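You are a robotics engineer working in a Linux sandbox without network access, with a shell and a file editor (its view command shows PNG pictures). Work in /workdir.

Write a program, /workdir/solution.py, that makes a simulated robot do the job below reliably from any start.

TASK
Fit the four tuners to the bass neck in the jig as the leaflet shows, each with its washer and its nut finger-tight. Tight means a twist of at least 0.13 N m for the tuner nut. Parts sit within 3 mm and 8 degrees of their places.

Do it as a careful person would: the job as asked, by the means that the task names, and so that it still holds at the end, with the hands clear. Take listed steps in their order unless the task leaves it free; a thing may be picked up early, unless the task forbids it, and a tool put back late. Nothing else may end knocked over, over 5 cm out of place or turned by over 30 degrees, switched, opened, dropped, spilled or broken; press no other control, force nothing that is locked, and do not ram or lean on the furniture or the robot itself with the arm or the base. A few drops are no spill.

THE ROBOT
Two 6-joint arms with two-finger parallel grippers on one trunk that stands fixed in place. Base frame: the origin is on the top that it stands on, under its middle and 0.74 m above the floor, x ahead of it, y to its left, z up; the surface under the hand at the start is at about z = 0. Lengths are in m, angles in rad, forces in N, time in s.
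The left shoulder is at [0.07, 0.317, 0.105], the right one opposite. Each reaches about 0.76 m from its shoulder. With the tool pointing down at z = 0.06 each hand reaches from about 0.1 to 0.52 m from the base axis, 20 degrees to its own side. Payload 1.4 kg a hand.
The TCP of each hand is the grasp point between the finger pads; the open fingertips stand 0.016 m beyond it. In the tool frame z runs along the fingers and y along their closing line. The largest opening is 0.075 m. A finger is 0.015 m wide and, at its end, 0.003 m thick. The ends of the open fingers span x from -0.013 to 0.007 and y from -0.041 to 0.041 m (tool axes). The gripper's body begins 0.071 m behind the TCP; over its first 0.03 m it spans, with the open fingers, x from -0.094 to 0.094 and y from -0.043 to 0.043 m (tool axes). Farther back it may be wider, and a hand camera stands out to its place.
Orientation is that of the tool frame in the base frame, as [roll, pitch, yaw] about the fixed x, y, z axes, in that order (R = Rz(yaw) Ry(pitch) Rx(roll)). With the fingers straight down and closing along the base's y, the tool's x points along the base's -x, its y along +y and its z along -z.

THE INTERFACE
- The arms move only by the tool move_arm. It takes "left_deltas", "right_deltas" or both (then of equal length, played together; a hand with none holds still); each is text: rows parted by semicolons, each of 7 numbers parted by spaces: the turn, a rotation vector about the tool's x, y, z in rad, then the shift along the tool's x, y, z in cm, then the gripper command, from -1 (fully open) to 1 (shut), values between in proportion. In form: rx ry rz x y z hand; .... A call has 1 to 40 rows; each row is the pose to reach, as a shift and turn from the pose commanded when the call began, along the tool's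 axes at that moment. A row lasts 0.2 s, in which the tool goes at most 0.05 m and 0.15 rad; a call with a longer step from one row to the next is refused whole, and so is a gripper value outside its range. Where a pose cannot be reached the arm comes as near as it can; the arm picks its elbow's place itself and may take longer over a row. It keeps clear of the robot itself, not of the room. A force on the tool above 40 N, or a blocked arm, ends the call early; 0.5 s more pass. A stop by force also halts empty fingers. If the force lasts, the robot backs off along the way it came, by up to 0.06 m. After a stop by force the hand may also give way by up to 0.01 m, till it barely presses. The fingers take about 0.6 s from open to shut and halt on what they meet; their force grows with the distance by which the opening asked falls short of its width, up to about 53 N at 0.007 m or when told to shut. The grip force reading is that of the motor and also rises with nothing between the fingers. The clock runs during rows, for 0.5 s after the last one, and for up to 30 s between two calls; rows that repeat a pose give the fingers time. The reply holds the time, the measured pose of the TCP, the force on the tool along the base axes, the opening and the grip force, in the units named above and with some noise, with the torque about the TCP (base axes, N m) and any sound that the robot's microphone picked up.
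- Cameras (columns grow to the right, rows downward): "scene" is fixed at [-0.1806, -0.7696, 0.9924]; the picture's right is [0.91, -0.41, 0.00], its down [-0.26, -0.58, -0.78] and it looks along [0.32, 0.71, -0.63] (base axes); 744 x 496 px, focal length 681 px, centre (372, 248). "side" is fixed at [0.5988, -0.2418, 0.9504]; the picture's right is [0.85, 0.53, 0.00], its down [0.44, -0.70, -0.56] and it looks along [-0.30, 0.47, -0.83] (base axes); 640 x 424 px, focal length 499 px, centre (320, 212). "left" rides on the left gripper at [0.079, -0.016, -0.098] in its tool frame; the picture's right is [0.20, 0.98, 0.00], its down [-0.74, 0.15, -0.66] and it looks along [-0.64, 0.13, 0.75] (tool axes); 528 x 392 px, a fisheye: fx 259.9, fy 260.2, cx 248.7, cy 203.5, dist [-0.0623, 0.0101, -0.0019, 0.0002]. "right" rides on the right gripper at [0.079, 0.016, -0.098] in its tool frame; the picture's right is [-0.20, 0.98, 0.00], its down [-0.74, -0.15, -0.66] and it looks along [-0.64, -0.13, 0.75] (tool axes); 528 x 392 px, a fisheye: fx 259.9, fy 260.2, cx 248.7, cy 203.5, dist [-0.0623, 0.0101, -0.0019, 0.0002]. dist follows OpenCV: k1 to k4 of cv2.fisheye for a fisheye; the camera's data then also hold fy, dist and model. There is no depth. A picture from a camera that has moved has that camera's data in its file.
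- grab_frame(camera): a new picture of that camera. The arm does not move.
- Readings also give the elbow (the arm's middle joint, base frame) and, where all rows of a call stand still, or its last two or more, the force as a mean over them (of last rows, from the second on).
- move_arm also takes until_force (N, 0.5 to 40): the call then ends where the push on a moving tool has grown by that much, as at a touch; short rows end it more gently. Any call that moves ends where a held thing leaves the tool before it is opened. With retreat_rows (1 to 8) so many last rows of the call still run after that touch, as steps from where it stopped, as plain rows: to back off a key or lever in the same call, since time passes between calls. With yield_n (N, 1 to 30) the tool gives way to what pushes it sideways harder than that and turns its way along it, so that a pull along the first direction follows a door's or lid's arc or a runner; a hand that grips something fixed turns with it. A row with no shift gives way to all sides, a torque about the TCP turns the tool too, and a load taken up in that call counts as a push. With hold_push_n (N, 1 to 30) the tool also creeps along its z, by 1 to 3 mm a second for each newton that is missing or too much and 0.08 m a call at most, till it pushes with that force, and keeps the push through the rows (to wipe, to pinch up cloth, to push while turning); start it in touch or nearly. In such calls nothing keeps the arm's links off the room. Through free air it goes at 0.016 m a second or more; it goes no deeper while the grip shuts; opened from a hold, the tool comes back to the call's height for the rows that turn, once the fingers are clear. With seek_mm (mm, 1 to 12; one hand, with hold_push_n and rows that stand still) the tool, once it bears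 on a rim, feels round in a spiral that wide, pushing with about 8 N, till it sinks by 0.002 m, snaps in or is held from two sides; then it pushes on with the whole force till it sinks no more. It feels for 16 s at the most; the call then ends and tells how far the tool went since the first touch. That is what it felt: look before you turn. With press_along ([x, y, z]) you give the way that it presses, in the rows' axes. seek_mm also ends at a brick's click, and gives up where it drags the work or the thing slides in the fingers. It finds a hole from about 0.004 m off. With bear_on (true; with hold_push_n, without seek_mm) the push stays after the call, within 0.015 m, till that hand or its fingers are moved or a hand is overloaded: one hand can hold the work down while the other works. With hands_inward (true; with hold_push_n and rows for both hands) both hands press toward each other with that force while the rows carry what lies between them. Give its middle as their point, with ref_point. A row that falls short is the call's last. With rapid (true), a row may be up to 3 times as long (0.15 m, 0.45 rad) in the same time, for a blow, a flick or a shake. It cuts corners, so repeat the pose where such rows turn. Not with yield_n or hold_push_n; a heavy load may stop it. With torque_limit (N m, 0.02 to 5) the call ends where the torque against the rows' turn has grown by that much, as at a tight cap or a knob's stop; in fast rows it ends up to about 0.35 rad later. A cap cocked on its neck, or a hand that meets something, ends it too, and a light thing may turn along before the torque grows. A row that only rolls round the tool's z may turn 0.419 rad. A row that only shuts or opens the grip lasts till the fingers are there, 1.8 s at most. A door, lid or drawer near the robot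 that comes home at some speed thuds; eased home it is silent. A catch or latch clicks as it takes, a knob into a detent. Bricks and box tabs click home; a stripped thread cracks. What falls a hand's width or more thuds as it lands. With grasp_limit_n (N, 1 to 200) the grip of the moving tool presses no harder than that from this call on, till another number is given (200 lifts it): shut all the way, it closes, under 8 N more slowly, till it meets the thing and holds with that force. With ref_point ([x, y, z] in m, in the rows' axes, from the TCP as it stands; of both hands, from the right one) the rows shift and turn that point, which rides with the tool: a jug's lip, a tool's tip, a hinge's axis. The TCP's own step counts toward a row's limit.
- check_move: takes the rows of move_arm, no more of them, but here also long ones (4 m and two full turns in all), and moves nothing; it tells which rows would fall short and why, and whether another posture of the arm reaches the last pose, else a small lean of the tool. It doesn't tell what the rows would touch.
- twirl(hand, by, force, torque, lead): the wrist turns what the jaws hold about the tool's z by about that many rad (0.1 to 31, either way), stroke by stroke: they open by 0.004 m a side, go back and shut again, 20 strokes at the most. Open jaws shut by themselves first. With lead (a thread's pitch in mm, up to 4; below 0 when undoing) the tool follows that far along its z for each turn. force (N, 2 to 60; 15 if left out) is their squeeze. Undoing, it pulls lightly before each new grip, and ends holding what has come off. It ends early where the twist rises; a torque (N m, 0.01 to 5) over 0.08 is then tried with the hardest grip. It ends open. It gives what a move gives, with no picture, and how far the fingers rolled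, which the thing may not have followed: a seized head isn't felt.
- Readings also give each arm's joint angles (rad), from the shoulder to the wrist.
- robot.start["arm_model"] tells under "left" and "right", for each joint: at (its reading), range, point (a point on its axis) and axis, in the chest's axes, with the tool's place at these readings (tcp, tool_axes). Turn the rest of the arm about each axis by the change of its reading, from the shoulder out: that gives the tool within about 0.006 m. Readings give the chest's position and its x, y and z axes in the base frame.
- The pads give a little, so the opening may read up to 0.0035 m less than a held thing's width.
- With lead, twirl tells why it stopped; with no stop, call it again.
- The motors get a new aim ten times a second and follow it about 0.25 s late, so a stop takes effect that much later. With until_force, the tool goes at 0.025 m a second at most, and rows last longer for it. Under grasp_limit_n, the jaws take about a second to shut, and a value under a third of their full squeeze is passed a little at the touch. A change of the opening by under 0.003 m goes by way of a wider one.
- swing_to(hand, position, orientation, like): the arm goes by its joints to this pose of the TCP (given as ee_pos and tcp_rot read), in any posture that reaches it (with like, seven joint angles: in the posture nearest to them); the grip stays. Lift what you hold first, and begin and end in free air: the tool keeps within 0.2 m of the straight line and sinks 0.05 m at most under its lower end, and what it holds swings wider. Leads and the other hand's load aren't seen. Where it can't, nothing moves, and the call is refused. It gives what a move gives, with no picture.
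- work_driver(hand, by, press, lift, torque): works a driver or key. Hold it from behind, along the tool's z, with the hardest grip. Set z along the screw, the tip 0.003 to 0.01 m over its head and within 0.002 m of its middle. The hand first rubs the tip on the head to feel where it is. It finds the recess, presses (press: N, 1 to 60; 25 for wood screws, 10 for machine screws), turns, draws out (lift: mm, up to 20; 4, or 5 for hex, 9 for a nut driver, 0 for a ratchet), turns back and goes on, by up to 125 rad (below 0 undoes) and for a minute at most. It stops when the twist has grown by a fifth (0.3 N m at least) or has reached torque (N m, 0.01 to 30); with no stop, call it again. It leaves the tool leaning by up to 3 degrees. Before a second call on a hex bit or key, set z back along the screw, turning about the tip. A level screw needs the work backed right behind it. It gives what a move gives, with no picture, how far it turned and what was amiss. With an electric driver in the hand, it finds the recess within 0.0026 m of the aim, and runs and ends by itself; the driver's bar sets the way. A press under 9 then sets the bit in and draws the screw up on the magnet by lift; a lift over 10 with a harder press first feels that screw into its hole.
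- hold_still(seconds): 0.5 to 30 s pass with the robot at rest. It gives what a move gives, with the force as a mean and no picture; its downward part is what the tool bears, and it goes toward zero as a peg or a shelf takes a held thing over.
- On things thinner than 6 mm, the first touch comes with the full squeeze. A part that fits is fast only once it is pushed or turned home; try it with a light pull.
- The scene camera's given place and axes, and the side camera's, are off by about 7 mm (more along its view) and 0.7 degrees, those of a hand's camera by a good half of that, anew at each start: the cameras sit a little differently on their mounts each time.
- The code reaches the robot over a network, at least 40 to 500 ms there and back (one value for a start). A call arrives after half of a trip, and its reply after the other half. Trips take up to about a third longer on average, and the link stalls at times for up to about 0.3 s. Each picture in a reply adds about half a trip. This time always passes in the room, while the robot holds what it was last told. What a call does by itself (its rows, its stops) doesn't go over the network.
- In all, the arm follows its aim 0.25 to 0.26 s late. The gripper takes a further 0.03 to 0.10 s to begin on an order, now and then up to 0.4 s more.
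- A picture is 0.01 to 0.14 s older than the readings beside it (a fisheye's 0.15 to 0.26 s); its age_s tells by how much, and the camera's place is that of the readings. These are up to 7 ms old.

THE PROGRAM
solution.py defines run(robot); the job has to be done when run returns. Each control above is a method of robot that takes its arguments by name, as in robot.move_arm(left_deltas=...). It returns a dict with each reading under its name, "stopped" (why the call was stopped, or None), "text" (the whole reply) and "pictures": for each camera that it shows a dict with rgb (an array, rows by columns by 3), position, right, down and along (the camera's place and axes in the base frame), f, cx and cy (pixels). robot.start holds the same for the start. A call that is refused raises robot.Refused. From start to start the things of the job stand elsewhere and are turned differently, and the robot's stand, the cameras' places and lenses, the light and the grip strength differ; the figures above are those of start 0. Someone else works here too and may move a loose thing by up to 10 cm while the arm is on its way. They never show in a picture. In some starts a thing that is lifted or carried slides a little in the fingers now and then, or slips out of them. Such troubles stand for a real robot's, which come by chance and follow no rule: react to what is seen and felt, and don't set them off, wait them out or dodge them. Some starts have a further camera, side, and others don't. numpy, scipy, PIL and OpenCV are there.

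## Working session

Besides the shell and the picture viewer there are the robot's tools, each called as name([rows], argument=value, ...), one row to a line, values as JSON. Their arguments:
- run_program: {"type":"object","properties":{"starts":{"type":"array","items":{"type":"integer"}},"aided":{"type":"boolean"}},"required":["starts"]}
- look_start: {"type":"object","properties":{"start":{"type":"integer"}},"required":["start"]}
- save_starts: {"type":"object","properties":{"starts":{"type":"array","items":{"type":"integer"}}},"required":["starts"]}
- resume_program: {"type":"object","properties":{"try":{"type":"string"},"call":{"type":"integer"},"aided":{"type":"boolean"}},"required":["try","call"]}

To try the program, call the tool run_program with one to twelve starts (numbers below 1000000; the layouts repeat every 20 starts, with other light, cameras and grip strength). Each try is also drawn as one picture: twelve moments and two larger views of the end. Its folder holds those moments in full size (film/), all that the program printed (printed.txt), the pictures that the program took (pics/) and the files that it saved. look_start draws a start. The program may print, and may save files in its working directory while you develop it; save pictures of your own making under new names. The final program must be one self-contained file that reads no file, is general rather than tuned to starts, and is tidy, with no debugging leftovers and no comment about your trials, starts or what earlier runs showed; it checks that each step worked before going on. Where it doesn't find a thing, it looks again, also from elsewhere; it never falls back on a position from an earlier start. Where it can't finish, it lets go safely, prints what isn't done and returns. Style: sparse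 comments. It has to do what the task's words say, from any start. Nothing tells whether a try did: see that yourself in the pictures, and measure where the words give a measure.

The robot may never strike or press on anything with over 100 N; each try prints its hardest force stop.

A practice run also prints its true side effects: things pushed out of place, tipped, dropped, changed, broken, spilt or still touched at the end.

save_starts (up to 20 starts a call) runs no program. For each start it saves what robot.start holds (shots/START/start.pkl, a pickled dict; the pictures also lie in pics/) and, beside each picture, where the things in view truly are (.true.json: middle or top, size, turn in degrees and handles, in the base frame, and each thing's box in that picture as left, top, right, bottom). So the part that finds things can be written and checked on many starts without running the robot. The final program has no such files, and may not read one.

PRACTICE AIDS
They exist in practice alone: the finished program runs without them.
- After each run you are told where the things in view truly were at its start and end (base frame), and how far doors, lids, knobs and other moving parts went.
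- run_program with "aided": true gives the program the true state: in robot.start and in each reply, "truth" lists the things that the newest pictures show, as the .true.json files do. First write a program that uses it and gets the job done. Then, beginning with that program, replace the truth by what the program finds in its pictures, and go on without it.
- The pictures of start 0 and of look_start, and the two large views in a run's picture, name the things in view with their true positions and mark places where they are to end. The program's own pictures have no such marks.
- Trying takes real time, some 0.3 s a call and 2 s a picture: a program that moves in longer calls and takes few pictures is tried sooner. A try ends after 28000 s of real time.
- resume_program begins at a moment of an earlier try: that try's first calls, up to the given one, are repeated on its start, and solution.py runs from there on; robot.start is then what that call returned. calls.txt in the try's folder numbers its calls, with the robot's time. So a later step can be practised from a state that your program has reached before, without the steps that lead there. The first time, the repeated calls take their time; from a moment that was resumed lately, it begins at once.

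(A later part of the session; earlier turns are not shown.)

run_program(starts=[116,121,122,123,125,126,127,129,131,132,133])

```text
start 116: the program ran to its end; ended at 1680 s after 549 calls; force stops 0; side effects: none; picture: runs/045_start116/film.png
truly, at the start (base frame, m): bass neck middle [0.473, -0.016, 0.016], turned -89.0 degrees; bass tuner middle [0.376, 0.358, 0.027], turned -88.0 degrees; tuner washer middle [0.338, 0.075, 0.016], turned 90.0 degrees; bass tuner middle [0.352, 0.273, 0.027], turned -88.0 degrees; tuner washer middle [0.338, 0.035, 0.016], turned 90.0 degrees; bass tuner middle [0.305, 0.148, 0.027], turned -156.0 degrees; tuner washer middle [0.338, -0.005, 0.016], turned 90.0 degrees; bass tuner middle [0.535, 0.319, 0.027], turned 25.0 degrees; tuner washer middle [0.338, -0.045, 0.016], turned 90.0 degrees; tuner nut middle [0.296, -0.034, 0.004], turned 172.0 degrees; tuner nut middle [0.272, 0.387, 0.004], turned 148.0 degrees; tuner nut middle [0.344, -0.093, 0.004], turned -166.0 degrees; tuner nut middle [0.216, -0.015, 0.004], turned 96.0 degrees; scrap tray middle [0.392, -0.395, 0.016], turned -90.0 degrees; blown tube middle [0.247, -0.405, 0.052], turned -90.0 degrees; tube rest middle [0.247, -0.405, 0.01], turned -90.0 degrees
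truly, at the end (base frame, m): bass neck middle [0.257, 0.016, 0.04], turned -90.0 degrees; bass tuner middle [0.213, -0.147, 0.039], turned 88.0 degrees; tuner washer middle [0.233, -0.154, 0.039], turned 168.0 degrees; bass tuner middle [0.301, -0.139, 0.039], turned -92.0 degrees; tuner washer middle [0.281, -0.132, 0.039], turned 149.0 degrees; bass tuner middle [0.213, -0.206, 0.039], turned 88.0 degrees; tuner washer middle [0.233, -0.212, 0.039], turned 136.0 degrees; bass tuner middle [0.301, -0.197, 0.039], turned -92.0 degrees; tuner washer middle [0.281, -0.19, 0.039], turned 78.0 degrees; tuner nut middle [0.233, -0.212, 0.043], turned 154.0 degrees; tuner nut middle [0.233, -0.154, 0.043], turned -30.0 degrees; tuner nut middle [0.281, -0.19, 0.043], turned 147.0 degrees; tuner nut middle [0.281, -0.132, 0.043], turned 35.0 degrees; blown tube middle [0.247, -0.405, 0.052], turned -90.0 degrees; tube rest middle [0.247, -0.405, 0.01], turned -90.0 degrees; scrap tray middle [0.392, -0.395, 0.016], turned -90.0 degrees
All four tuners are fitted.

start 121: the program ran to its end; ended at 1970 s after 601 calls; force stops 0; side effects: none; picture: runs/045_start121/film.png
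truly, at the start (base frame, m): bass neck middle [0.483, 0.046, 0.016], turned -90.0 degrees; bass tuner middle [0.38, 0.342, 0.027], turned 8.0 degrees; tuner washer middle [0.335, 0.106, 0.016], turned 86.0 degrees; bass tuner middle [0.357, 0.253, 0.027], turned -95.0 degrees; tuner washer middle [0.333, 0.067, 0.016], turned 86.0 degrees; bass tuner middle [0.385, 0.169, 0.027], turned -89.0 degrees; tuner washer middle [0.33, 0.027, 0.016], turned 86.0 degrees; bass tuner middle [0.265, 0.308, 0.027], turned 105.0 degrees; tuner washer middle [0.328, -0.013, 0.016], turned 86.0 degrees; tuner nut middle [0.363, -0.133, 0.004], turned 28.0 degrees; tuner nut middle [0.282, 0.094, 0.01], turned -1.0 degrees; tuner nut middle [0.276, 0.144, 0.014], turned 148.0 degrees; tuner nut middle [0.179, 0.039, 0.004], turned -105.0 degrees; scrap tray middle [0.392, -0.395, 0.016], turned -90.0 degrees; blown tube middle [0.247, -0.405, 0.052], turned -90.0 degrees; tube rest middle [0.247, -0.405, 0.01], turned -90.0 degrees
truly, at the end (base frame, m): bass neck middle [0.256, 0.016, 0.04], turned -90.0 degrees; bass tuner middle [0.301, -0.139, 0.039], turned -92.0 degrees; tuner washer middle [0.233, -0.154, 0.039], turned -27.0 degrees; bass tuner middle [0.213, -0.148, 0.039], turned 88.0 degrees; tuner washer middle [0.281, -0.132, 0.039], turned -30.0 degrees; bass tuner middle [0.213, -0.206, 0.039], turned 88.0 degrees; tuner washer middle [0.233, -0.212, 0.039], turned 54.0 degrees; bass tuner middle [0.301, -0.196, 0.039], turned -92.0 degrees; tuner washer middle [0.281, -0.19, 0.039], turned 75.0 degrees; tuner nut middle [0.281, -0.19, 0.043], turned -27.0 degrees; tuner nut middle [0.233, -0.154, 0.043], turned -11.0 degrees; tuner nut middle [0.281,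 -0.132, 0.043], turned 168.0 degrees; tuner nut middle [0.233, -0.212, 0.043], turned 150.0 degrees; blown tube middle [0.247, -0.405, 0.052], turned -90.0 degrees; scrap tray middle [0.392, -0.395, 0.016], turned -90.0 degrees; tube rest middle [0.247, -0.405, 0.01], turned -90.0 degrees
Trouble: a nut is no longer where it was.
All four tuners are fitted.

start 122: the program ran to its end; ended at 1591 s after 537 calls; force stops 0; side effects: none; picture: runs/045_start122/film.png
truly, at the start (base frame, m): bass neck middle [0.469, 0.037, 0.016], turned -91.0 degrees; bass tuner middle [0.157, 0.224, 0.027], turned 80.0 degrees; tuner washer middle [0.338, 0.089, 0.016], turned 94.0 degrees; bass tuner middle [0.365, 0.287, 0.027], turned -113.0 degrees; tuner washer middle [0.341, 0.049, 0.016], turned 94.0 degrees; bass tuner middle [0.411, 0.384, 0.027], turned 50.0 degrees; tuner washer middle [0.343, 0.009, 0.016], turned 94.0 degrees; bass tuner middle [0.34, 0.192, 0.027], turned 140.0 degrees; tuner washer middle [0.346, -0.031, 0.016], turned 94.0 degrees; tuner nut middle [0.371, -0.088, 0.004], turned -52.0 degrees; tuner nut middle [0.378, -0.146, 0.004], turned 105.0 degrees; tuner nut middle [0.29, 0.007, 0.004], turned -113.0 degrees; tuner nut middle [0.247, -0.051, 0.014], turned -167.0 degrees; scrap tray middle [0.392, -0.395, 0.016], turned -90.0 degrees; blown tube middle [0.247, -0.405, 0.052], turned -90.0 degrees; tube rest middle [0.247, -0.405, 0.01], turned -90.0 degrees
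truly, at the end (base frame, m): bass neck middle [0.258, 0.016, 0.04], turned -90.0 degrees; bass tuner middle [0.213, -0.148, 0.039], turned 89.0 degrees; tuner washer middle [0.233, -0.155, 0.039], turned -36.0 degrees; bass tuner middle [0.301, -0.139, 0.039], turned -92.0 degrees; tuner washer middle [0.281, -0.133, 0.039], turned 30.0 degrees; bass tuner middle [0.301, -0.197, 0.039], turned -92.0 degrees; tuner washer middle [0.233, -0.212, 0.039], turned 71.0 degrees; bass tuner middle [0.213, -0.206, 0.039], turned 88.0 degrees; tuner washer middle [0.281, -0.19, 0.039], turned 71.0 degrees; tuner nut middle [0.233, -0.212, 0.043], turned -85.0 degrees; tuner nut middle [0.281, -0.19, 0.043], turned 94.0 degrees; tuner nut middle [0.233, -0.154, 0.043], turned -134.0 degrees; tuner nut middle [0.281, -0.132, 0.043], turned 170.0 degrees; blown tube middle [0.247, -0.405, 0.052], turned -90.0 degrees; scrap tray middle [0.392, -0.395, 0.016], turned -90.0 degrees; tube rest middle [0.247, -0.405, 0.01], turned -90.0 degrees
Trouble: a tuner is no longer where it was.
All four tuners are fitted.

start 123: the program ran to its end; ended at 3395 s after 1472 calls; force stops 0; side effects: none; picture: runs/045_start123/film.png
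truly, at the start (base frame, m): bass neck middle [0.471, 0.014, 0.016], turned -89.0 degrees; bass tuner middle [0.197, 0.366, 0.027], turned 38.0 degrees; tuner washer middle [0.338, 0.075, 0.016], turned 90.0 degrees; bass tuner middle [0.366, 0.262, 0.027], turned -71.0 degrees; tuner washer middle [0.338, 0.035, 0.016], turned 90.0 degrees; bass tuner middle [0.344, 0.376, 0.027], turned 154.0 degrees; tuner washer middle [0.338, -0.005, 0.016], turned 90.0 degrees; bass tuner middle [0.365, 0.137, 0.027], turned -90.0 degrees; tuner washer middle [0.338, -0.045, 0.016], turned 90.0 degrees; tuner nut middle [0.287, 0.115, 0.01], turned 82.0 degrees; tuner nut middle [0.372, -0.099, 0.004], turned -121.0 degrees; tuner nut middle [0.285, 0.004, 0.009], turned 35.0 degrees; tuner nut middle [0.358, 0.187, 0.004], turned -63.0 degrees; scrap tray middle [0.392, -0.395, 0.016], turned -90.0 degrees; blown tube middle [0.247, -0.405, 0.052], turned -90.0 degrees; tube rest middle [0.247, -0.405, 0.01], turned -90.0 degrees
truly, at the end (base frame, m): bass neck middle [0.258, 0.015, 0.04], turned -90.0 degrees; bass tuner middle [0.213, -0.148, 0.039], turned 90.0 degrees; tuner washer middle [0.281, -0.132, 0.04], turned 3.0 degrees; bass tuner middle [0.302, -0.196, 0.039], turned -89.0 degrees; tuner washer middle [0.281, -0.133, 0.039], turned 92.0 degrees; bass tuner middle [0.213, -0.206, 0.039], turned 90.0 degrees; tuner washer middle [0.234, -0.212, 0.039], turned 75.0 degrees; bass tuner middle [0.301, -0.138, 0.039], turned -90.0 degrees; tuner washer middle [0.282, -0.19, 0.039], turned 76.0 degrees; tuner nut middle [0.176, 0.104, 0.004], turned 90.0 degrees; tuner nut middle [0.372, -0.099, 0.004], turned -121.0 degrees; tuner nut middle [0.176,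 0.004, 0.004], turned 91.0 degrees; tuner nut middle [0.358, 0.187, 0.004], turned -63.0 degrees; blown tube middle [0.247, -0.405, 0.052], turned -90.0 degrees; scrap tray middle [0.392, -0.395, 0.016], turned -90.0 degrees; tube rest middle [0.247, -0.405, 0.01], turned -90.0 degrees
Trouble: a tuner is no longer where it was.
Trouble: a washer is not seen on its post.
Trouble: no washer can be picked up.
Trouble: a washer is no longer where it was.
Trouble: no washer can be picked up.
Trouble: no washer can be picked up.
Trouble: no washer can be picked up.
Trouble: no washer can be picked up.
Trouble: no washer can be picked up.
Trouble: no washer can be picked up.
Trouble: no washer can be picked up.
Trouble: no washer can be picked up.
Trouble: no washer can be picked up.
Trouble: no washer can be picked up.
Trouble: no washer can be picked up.
Not done: 1 washers to put on, 4 nuts to tighten.

start 125: the program ran to its end; ended at 1679 s after 560 calls; force stops 0; side effects: none; picture: runs/045_start125/film.png
truly, at the start (base frame, m): bass neck middle [0.478, 0.0, 0.016], turned -90.0 degrees; bass tuner middle [0.398, 0.365, 0.027], turned -123.0 degrees; tuner washer middle [0.334, 0.079, 0.016], turned 94.0 degrees; bass tuner middle [0.361, 0.244, 0.027], turned 90.0 degrees; tuner washer middle [0.337, 0.039, 0.016], turned 94.0 degrees; bass tuner middle [0.282, 0.32, 0.027], turned -136.0 degrees; tuner washer middle [0.34, -0.001, 0.016], turned 94.0 degrees; bass tuner middle [0.368, 0.142, 0.027], turned -89.0 degrees; tuner washer middle [0.343, -0.04, 0.016], turned 94.0 degrees; tuner nut middle [0.366, -0.113, 0.004], turned -74.0 degrees; tuner nut middle [0.295, 0.044, 0.004], turned 52.0 degrees; tuner nut middle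 [0.391, 0.048, 0.012], turned 161.0 degrees; tuner nut middle [0.309, 0.197, 0.004], turned 85.0 degrees; scrap tray middle [0.392, -0.395, 0.016], turned -90.0 degrees; blown tube middle [0.247, -0.405, 0.052], turned -90.0 degrees; tube rest middle [0.247, -0.405, 0.01], turned -90.0 degrees
truly, at the end (base frame, m): bass neck middle [0.257, 0.015, 0.04], turned -90.0 degrees; bass tuner middle [0.213, -0.206, 0.039], turned 88.0 degrees; tuner washer middle [0.233, -0.154, 0.039], turned 168.0 degrees; bass tuner middle [0.301, -0.196, 0.039], turned -91.0 degrees; tuner washer middle [0.281, -0.132, 0.039], turned 64.0 degrees; bass tuner middle [0.213, -0.148, 0.039], turned 89.0 degrees; tuner washer middle [0.233, -0.212, 0.039], turned 58.0 degrees; bass tuner middle [0.301, -0.139, 0.039], turned -92.0 degrees; tuner washer middle [0.281, -0.19, 0.039], turned 81.0 degrees; tuner nut middle [0.281, -0.19, 0.043], turned -85.0 degrees; tuner nut middle [0.233, -0.154, 0.043], turned 53.0 degrees; tuner nut middle [0.281, -0.132, 0.043], turned 167.0 degrees; tuner nut middle [0.233, -0.212, 0.043], turned -95.0 degrees; blown tube middle [0.247, -0.405, 0.052], turned -90.0 degrees; scrap tray middle [0.392, -0.395, 0.016], turned -90.0 degrees; tube rest middle [0.247, -0.405, 0.01], turned -90.0 degrees
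Trouble: a tuner is no longer where it was.
All four tuners are fitted.

start 126: the program ran to its end; ended at 1733 s after 594 calls; force stops 0; side effects: none; picture: runs/045_start126/film.png
truly, at the start (base frame, m): bass neck middle [0.466, -0.013, 0.016], turned -91.0 degrees; bass tuner middle [0.4, 0.358, 0.027], turned 87.0 degrees; tuner washer middle [0.342, 0.008, 0.016], turned 90.0 degrees; bass tuner middle [0.349, 0.296, 0.027], turned 83.0 degrees; tuner washer middle [0.342, -0.032, 0.016], turned 90.0 degrees; bass tuner middle [0.354, 0.215, 0.027], turned -112.0 degrees; tuner washer middle [0.342, -0.072, 0.016], turned 90.0 degrees; bass tuner middle [0.349, 0.128, 0.027], turned -96.0 degrees; tuner washer middle [0.342, -0.112, 0.016], turned 90.0 degrees; tuner nut middle [0.285, -0.081, 0.009], turned 94.0 degrees; tuner nut middle [0.246, -0.084, 0.014], turned -7.0 degrees; tuner nut middle [0.254, 0.128, 0.014], turned 138.0 degrees; tuner nut middle [0.194, -0.064, 0.004], turned 41.0 degrees; scrap tray middle [0.392, -0.395, 0.016], turned -90.0 degrees; blown tube middle [0.247, -0.405, 0.052], turned -90.0 degrees; tube rest middle [0.247, -0.405, 0.01], turned -90.0 degrees
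truly, at the end (base frame, m): bass neck middle [0.257, 0.016, 0.04], turned -90.0 degrees; bass tuner middle [0.213, -0.206, 0.039], turned 89.0 degrees; tuner washer middle [0.233, -0.154, 0.039], turned 79.0 degrees; bass tuner middle [0.301, -0.197, 0.039], turned -92.0 degrees; tuner washer middle [0.281, -0.132, 0.039], turned 90.0 degrees; bass tuner middle [0.213, -0.148, 0.039], turned 88.0 degrees; tuner washer middle [0.232, -0.212, 0.039], turned 74.0 degrees; bass tuner middle [0.301, -0.138, 0.039], turned -92.0 degrees; tuner washer middle [0.281, -0.19, 0.039], turned 91.0 degrees; tuner nut middle [0.233, -0.212, 0.043], turned 94.0 degrees; tuner nut middle [0.281, -0.132, 0.043], turned -86.0 degrees; tuner nut middle [0.233, -0.154, 0.043], turned 42.0 degrees; tuner nut middle [0.281, -0.19, 0.043], turned -83.0 degrees; blown tube middle [0.247, -0.405, 0.052], turned -90.0 degrees; scrap tray middle [0.392, -0.395, 0.016], turned -90.0 degrees; tube rest middle [0.247, -0.405, 0.01], turned -90.0 degrees
Trouble: a tuner is no longer where it was.
All four tuners are fitted.

start 127: the program ran to its end; ended at 1660 s after 540 calls; force stops 0; side effects: none; picture: runs/045_start127/film.png
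truly, at the start (base frame, m): bass neck middle [0.466, -0.03, 0.016], turned -89.0 degrees; bass tuner middle [0.407, 0.374, 0.027], turned 24.0 degrees; tuner washer middle [0.338, 0.075, 0.016], turned 90.0 degrees; bass tuner middle [0.352, 0.239, 0.027], turned -99.0 degrees; tuner washer middle [0.338, 0.035, 0.016], turned 90.0 degrees; bass tuner middle [0.355, 0.171, 0.027], turned -76.0 degrees; tuner washer middle [0.338, -0.005, 0.016], turned 90.0 degrees; bass tuner middle [0.311, 0.351, 0.027], turned 159.0 degrees; tuner washer middle [0.338, -0.045, 0.016], turned 90.0 degrees; tuner nut middle [0.25, 0.149, 0.014], turned -68.0 degrees; tuner nut middle [0.237, 0.192, 0.014], turned 78.0 degrees; tuner nut middle [0.371, -0.11, 0.004], turned 42.0 degrees; tuner nut middle [0.29, -0.048, 0.004], turned 113.0 degrees; scrap tray middle [0.392, -0.395, 0.016], turned -90.0 degrees; blown tube middle [0.247, -0.405, 0.052], turned -90.0 degrees; tube rest middle [0.247, -0.405, 0.01], turned -90.0 degrees
truly, at the end (base frame, m): bass neck middle [0.257, 0.016, 0.04], turned -90.0 degrees; bass tuner middle [0.301, -0.196, 0.039], turned -91.0 degrees; tuner washer middle [0.233, -0.155, 0.039], turned 10.0 degrees; bass tuner middle [0.213, -0.206, 0.039], turned 89.0 degrees; tuner washer middle [0.281, -0.132, 0.039], turned 74.0 degrees; bass tuner middle [0.301, -0.139, 0.039], turned -92.0 degrees; tuner washer middle [0.233, -0.212, 0.039], turned 70.0 degrees; bass tuner middle [0.213, -0.148, 0.039], turned 89.0 degrees; tuner washer middle [0.281, -0.19, 0.039], turned 70.0 degrees; tuner nut middle [0.233, -0.154, 0.043], turned -131.0 degrees; tuner nut middle [0.281, -0.132, 0.043], turned -69.0 degrees; tuner nut middle [0.281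, -0.19, 0.043], turned 36.0 degrees; tuner nut middle [0.233, -0.212, 0.043], turned 100.0 degrees; blown tube middle [0.247, -0.405, 0.052], turned -90.0 degrees; scrap tray middle [0.392, -0.395, 0.016], turned -90.0 degrees; tube rest middle [0.247, -0.405, 0.01], turned -90.0 degrees
All four tuners are fitted.

start 129: the program ran to its end; ended at 1687 s after 564 calls; force stops 0; side effects: none; picture: runs/045_start129/film.png
truly, at the start (base frame, m): bass neck middle [0.466, 0.034, 0.016], turned -91.0 degrees; bass tuner middle [0.314, 0.317, 0.027], turned -90.0 degrees; tuner washer middle [0.342, 0.055, 0.016], turned 90.0 degrees; bass tuner middle [0.442, 0.374, 0.027], turned -104.0 degrees; tuner washer middle [0.342, 0.015, 0.016], turned 90.0 degrees; bass tuner middle [0.367, 0.238, 0.027], turned -144.0 degrees; tuner washer middle [0.341, -0.025, 0.016], turned 90.0 degrees; bass tuner middle [0.364, 0.127, 0.027], turned -100.0 degrees; tuner washer middle [0.341, -0.065, 0.016], turned 90.0 degrees; tuner nut middle [0.373, -0.124, 0.004], turned 93.0 degrees; tuner nut middle [0.271, 0.205, 0.014], turned -86.0 degrees; tuner nut middle [0.241, 0.081, 0.014], turned -96.0 degrees; tuner nut middle [0.283, -0.046, 0.009], turned -1.0 degrees; scrap tray middle [0.392, -0.395, 0.016], turned -90.0 degrees; blown tube middle [0.247, -0.405, 0.052], turned -90.0 degrees; tube rest middle [0.247, -0.405, 0.01], turned -90.0 degrees
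truly, at the end (base frame, m): bass neck middle [0.257, 0.015, 0.04], turned -90.0 degrees; bass tuner middle [0.301, -0.139, 0.039], turned -92.0 degrees; tuner washer middle [0.234, -0.154, 0.039], turned 10.0 degrees; bass tuner middle [0.301, -0.196, 0.039], turned -90.0 degrees; tuner washer middle [0.281, -0.133, 0.039], turned 46.0 degrees; bass tuner middle [0.213, -0.148, 0.039], turned 89.0 degrees; tuner washer middle [0.233, -0.212, 0.039], turned 84.0 degrees; bass tuner middle [0.213, -0.206, 0.039], turned 88.0 degrees; tuner washer middle [0.28, -0.19, 0.039], turned 76.0 degrees; tuner nut middle [0.281, -0.19, 0.043], turned 37.0 degrees; tuner nut middle [0.233, -0.154, 0.043], turned 143.0 degrees; tuner nut middle [0.281, -0.132, 0.043], turned -135.0 degrees; tuner nut middle [0.233, -0.212, 0.043], turned -148.0 degrees; blown tube middle [0.247, -0.405, 0.052], turned -90.0 degrees; scrap tray middle [0.392, -0.395, 0.016], turned -90.0 degrees; tube rest middle [0.247, -0.405, 0.01], turned -90.0 degrees
All four tuners are fitted.

start 131: the program ran to its end; ended at 1711 s after 558 calls; force stops 0; side effects: none; picture: runs/045_start131/film.png
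truly, at the start (base frame, m): bass neck middle [0.475, 0.055, 0.016], turned -90.0 degrees; bass tuner middle [0.229, 0.365, 0.027], turned -106.0 degrees; tuner washer middle [0.314, 0.078, 0.016], turned 91.0 degrees; bass tuner middle [0.351, 0.329, 0.027], turned -137.0 degrees; tuner washer middle [0.315, 0.038, 0.016], turned 91.0 degrees; bass tuner middle [0.347, 0.201, 0.027], turned -90.0 degrees; tuner washer middle [0.316, -0.002, 0.016], turned 91.0 degrees; bass tuner middle [0.351, 0.144, 0.027], turned -91.0 degrees; tuner washer middle [0.317, -0.042, 0.016], turned 91.0 degrees; tuner nut middle [0.328, -0.147, 0.004], turned 29.0 degrees; tuner nut middle [0.26, 0.073, 0.014], turned -16.0 degrees; tuner nut middle [0.256, -0.029, 0.014], turned -17.0 degrees; tuner nut middle [0.241, 0.015, 0.014], turned 50.0 degrees; scrap tray middle [0.392, -0.395, 0.016], turned -90.0 degrees; blown tube middle [0.247, -0.405, 0.052], turned -90.0 degrees; tube rest middle [0.247, -0.405, 0.01], turned -90.0 degrees
truly, at the end (base frame, m): bass neck middle [0.257, 0.016, 0.04], turned -90.0 degrees; bass tuner middle [0.301, -0.196, 0.039], turned -91.0 degrees; tuner washer middle [0.233, -0.154, 0.039], turned 166.0 degrees; bass tuner middle [0.301, -0.139, 0.039], turned -92.0 degrees; tuner washer middle [0.281, -0.132, 0.039], turned 103.0 degrees; bass tuner middle [0.213, -0.148, 0.039], turned 88.0 degrees; tuner washer middle [0.232, -0.212, 0.039], turned 57.0 degrees; bass tuner middle [0.213, -0.206, 0.039], turned 88.0 degrees; tuner washer middle [0.28, -0.19, 0.039], turned 75.0 degrees; tuner nut middle [0.281, -0.19, 0.043], turned 39.0 degrees; tuner nut middle [0.233, -0.154, 0.043], turned -14.0 degrees; tuner nut middle [0.233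, -0.212, 0.043], turned -88.0 degrees; tuner nut middle [0.281, -0.132, 0.043], turned -14.0 degrees; blown tube middle [0.247, -0.405, 0.052], turned -90.0 degrees; scrap tray middle [0.392, -0.395, 0.016], turned -90.0 degrees; tube rest middle [0.247, -0.405, 0.01], turned -90.0 degrees
All four tuners are fitted.

start 132: the program ran to its end; ended at 1611 s after 569 calls; force stops 0; side effects: none; picture: runs/045_start132/film.png
truly, at the start (base frame, m): bass neck middle [0.476, -0.021, 0.016], turned -90.0 degrees; bass tuner middle [0.42, 0.375, 0.027], turned -36.0 degrees; tuner washer middle [0.348, -0.033, 0.016], turned 80.0 degrees; bass tuner middle [0.16, 0.21, 0.027], turned -168.0 degrees; tuner washer middle [0.341, -0.073, 0.016], turned 80.0 degrees; bass tuner middle [0.364, 0.269, 0.027], turned 10.0 degrees; tuner washer middle [0.334, -0.112, 0.016], turned 80.0 degrees; bass tuner middle [0.371, 0.095, 0.027], turned -63.0 degrees; tuner washer middle [0.327, -0.151, 0.016], turned 80.0 degrees; tuner nut middle [0.182, 0.113, 0.004], turned -65.0 degrees; tuner nut middle [0.316, 0.389, 0.004], turned 28.0 degrees; tuner nut middle [0.401, -0.025, 0.012], turned 149.0 degrees; tuner nut middle [0.205, -0.044, 0.004], turned -79.0 degrees; scrap tray middle [0.392, -0.395, 0.016], turned -90.0 degrees; blown tube middle [0.247, -0.405, 0.052], turned -90.0 degrees; tube rest middle [0.247, -0.405, 0.01], turned -90.0 degrees
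truly, at the end (base frame, m): bass neck middle [0.256, 0.016, 0.04], turned -90.0 degrees; bass tuner middle [0.301, -0.196, 0.039], turned -91.0 degrees; tuner washer middle [0.233, -0.154, 0.039], turned 76.0 degrees; bass tuner middle [0.213, -0.206, 0.039], turned 88.0 degrees; tuner washer middle [0.28, -0.132, 0.039], turned 77.0 degrees; bass tuner middle [0.301, -0.138, 0.039], turned -91.0 degrees; tuner washer middle [0.233, -0.212, 0.039], turned 75.0 degrees; bass tuner middle [0.213, -0.148, 0.039], turned 89.0 degrees; tuner washer middle [0.281, -0.19, 0.039], turned 83.0 degrees; tuner nut middle [0.281, -0.132, 0.043], turned 173.0 degrees; tuner nut middle [0.233, -0.154, 0.043], turned -97.0 degrees; tuner nut middle [0.233, -0.212, 0.043], turned 94.0 degrees; tuner nut middle [0.281, -0.19, 0.043], turned -149.0 degrees; blown tube middle [0.247, -0.405, 0.052], turned -90.0 degrees; scrap tray middle [0.392, -0.395, 0.016], turned -90.0 degrees; tube rest middle [0.247, -0.405, 0.01], turned -90.0 degrees
Trouble: a nut is no longer where it was.
All four tuners are fitted.

start 133: the program ran to its end; ended at 1722 s after 592 calls; force stops 0; side effects: none; picture: runs/045_start133/film.png
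truly, at the start (base frame, m): bass neck middle [0.475, -0.005, 0.016], turned -89.0 degrees; bass tuner middle [0.365, 0.299, 0.027], turned -90.0 degrees; tuner washer middle [0.345, 0.076, 0.016], turned 88.0 degrees; bass tuner middle [0.322, 0.38, 0.027], turned 27.0 degrees; tuner washer middle [0.344, 0.036, 0.016], turned 88.0 degrees; bass tuner middle [0.505, 0.351, 0.027], turned 55.0 degrees; tuner washer middle [0.343, -0.004, 0.016], turned 88.0 degrees; bass tuner middle [0.357, 0.225, 0.027], turned -43.0 degrees; tuner washer middle [0.341, -0.044, 0.016], turned 88.0 degrees; tuner nut middle [0.24, 0.113, 0.014], turned -5.0 degrees; tuner nut middle [0.185, 0.23, 0.004], turned -107.0 degrees; tuner nut middle [0.27, 0.035, 0.014], turned 100.0 degrees; tuner nut middle [0.284, 0.144, 0.009], turned 27.0 degrees; scrap tray middle [0.392, -0.395, 0.016], turned -90.0 degrees; blown tube middle [0.247, -0.405, 0.052], turned -90.0 degrees; tube rest middle [0.247, -0.405, 0.01], turned -90.0 degrees
truly, at the end (base frame, m): bass neck middle [0.257, 0.016, 0.04], turned -90.0 degrees; bass tuner middle [0.213, -0.206, 0.039], turned 90.0 degrees; tuner washer middle [0.233, -0.154, 0.039], turned -12.0 degrees; bass tuner middle [0.301, -0.139, 0.039], turned -92.0 degrees; tuner washer middle [0.281, -0.132, 0.039], turned 26.0 degrees; bass tuner middle [0.213, -0.148, 0.039], turned 88.0 degrees; tuner washer middle [0.233, -0.212, 0.039], turned 70.0 degrees; bass tuner middle [0.301, -0.197, 0.039], turned -92.0 degrees; tuner washer middle [0.281, -0.19, 0.039], turned 77.0 degrees; tuner nut middle [0.233, -0.212, 0.043], turned -84.0 degrees; tuner nut middle [0.233, -0.154, 0.043], turned -146.0 degrees; tuner nut middle [0.281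, -0.19, 0.043], turned 35.0 degrees; tuner nut middle [0.281, -0.132, 0.043], turned 138.0 degrees; blown tube middle [0.247, -0.405, 0.052], turned -90.0 degrees; scrap tray middle [0.392, -0.395, 0.016], turned -90.0 degrees; tube rest middle [0.247, -0.405, 0.01], turned -90.0 degrees
Trouble: a nut is no longer where it was.
All four tuners are fitted.
```

```bash
cd /workdir && cmp solution.py runs/045_start123/solution.py && echo "same as the build that ran"; grep -n "open(\|log(\|mark(self\|truth" solution.py | head
```

```text
same as the build that ran
189:        log = np.log(rgb + 4)
191:        log -= np.median(log[green], 0) if green.sum() > 500 else np.log([105, 130, 100])
```

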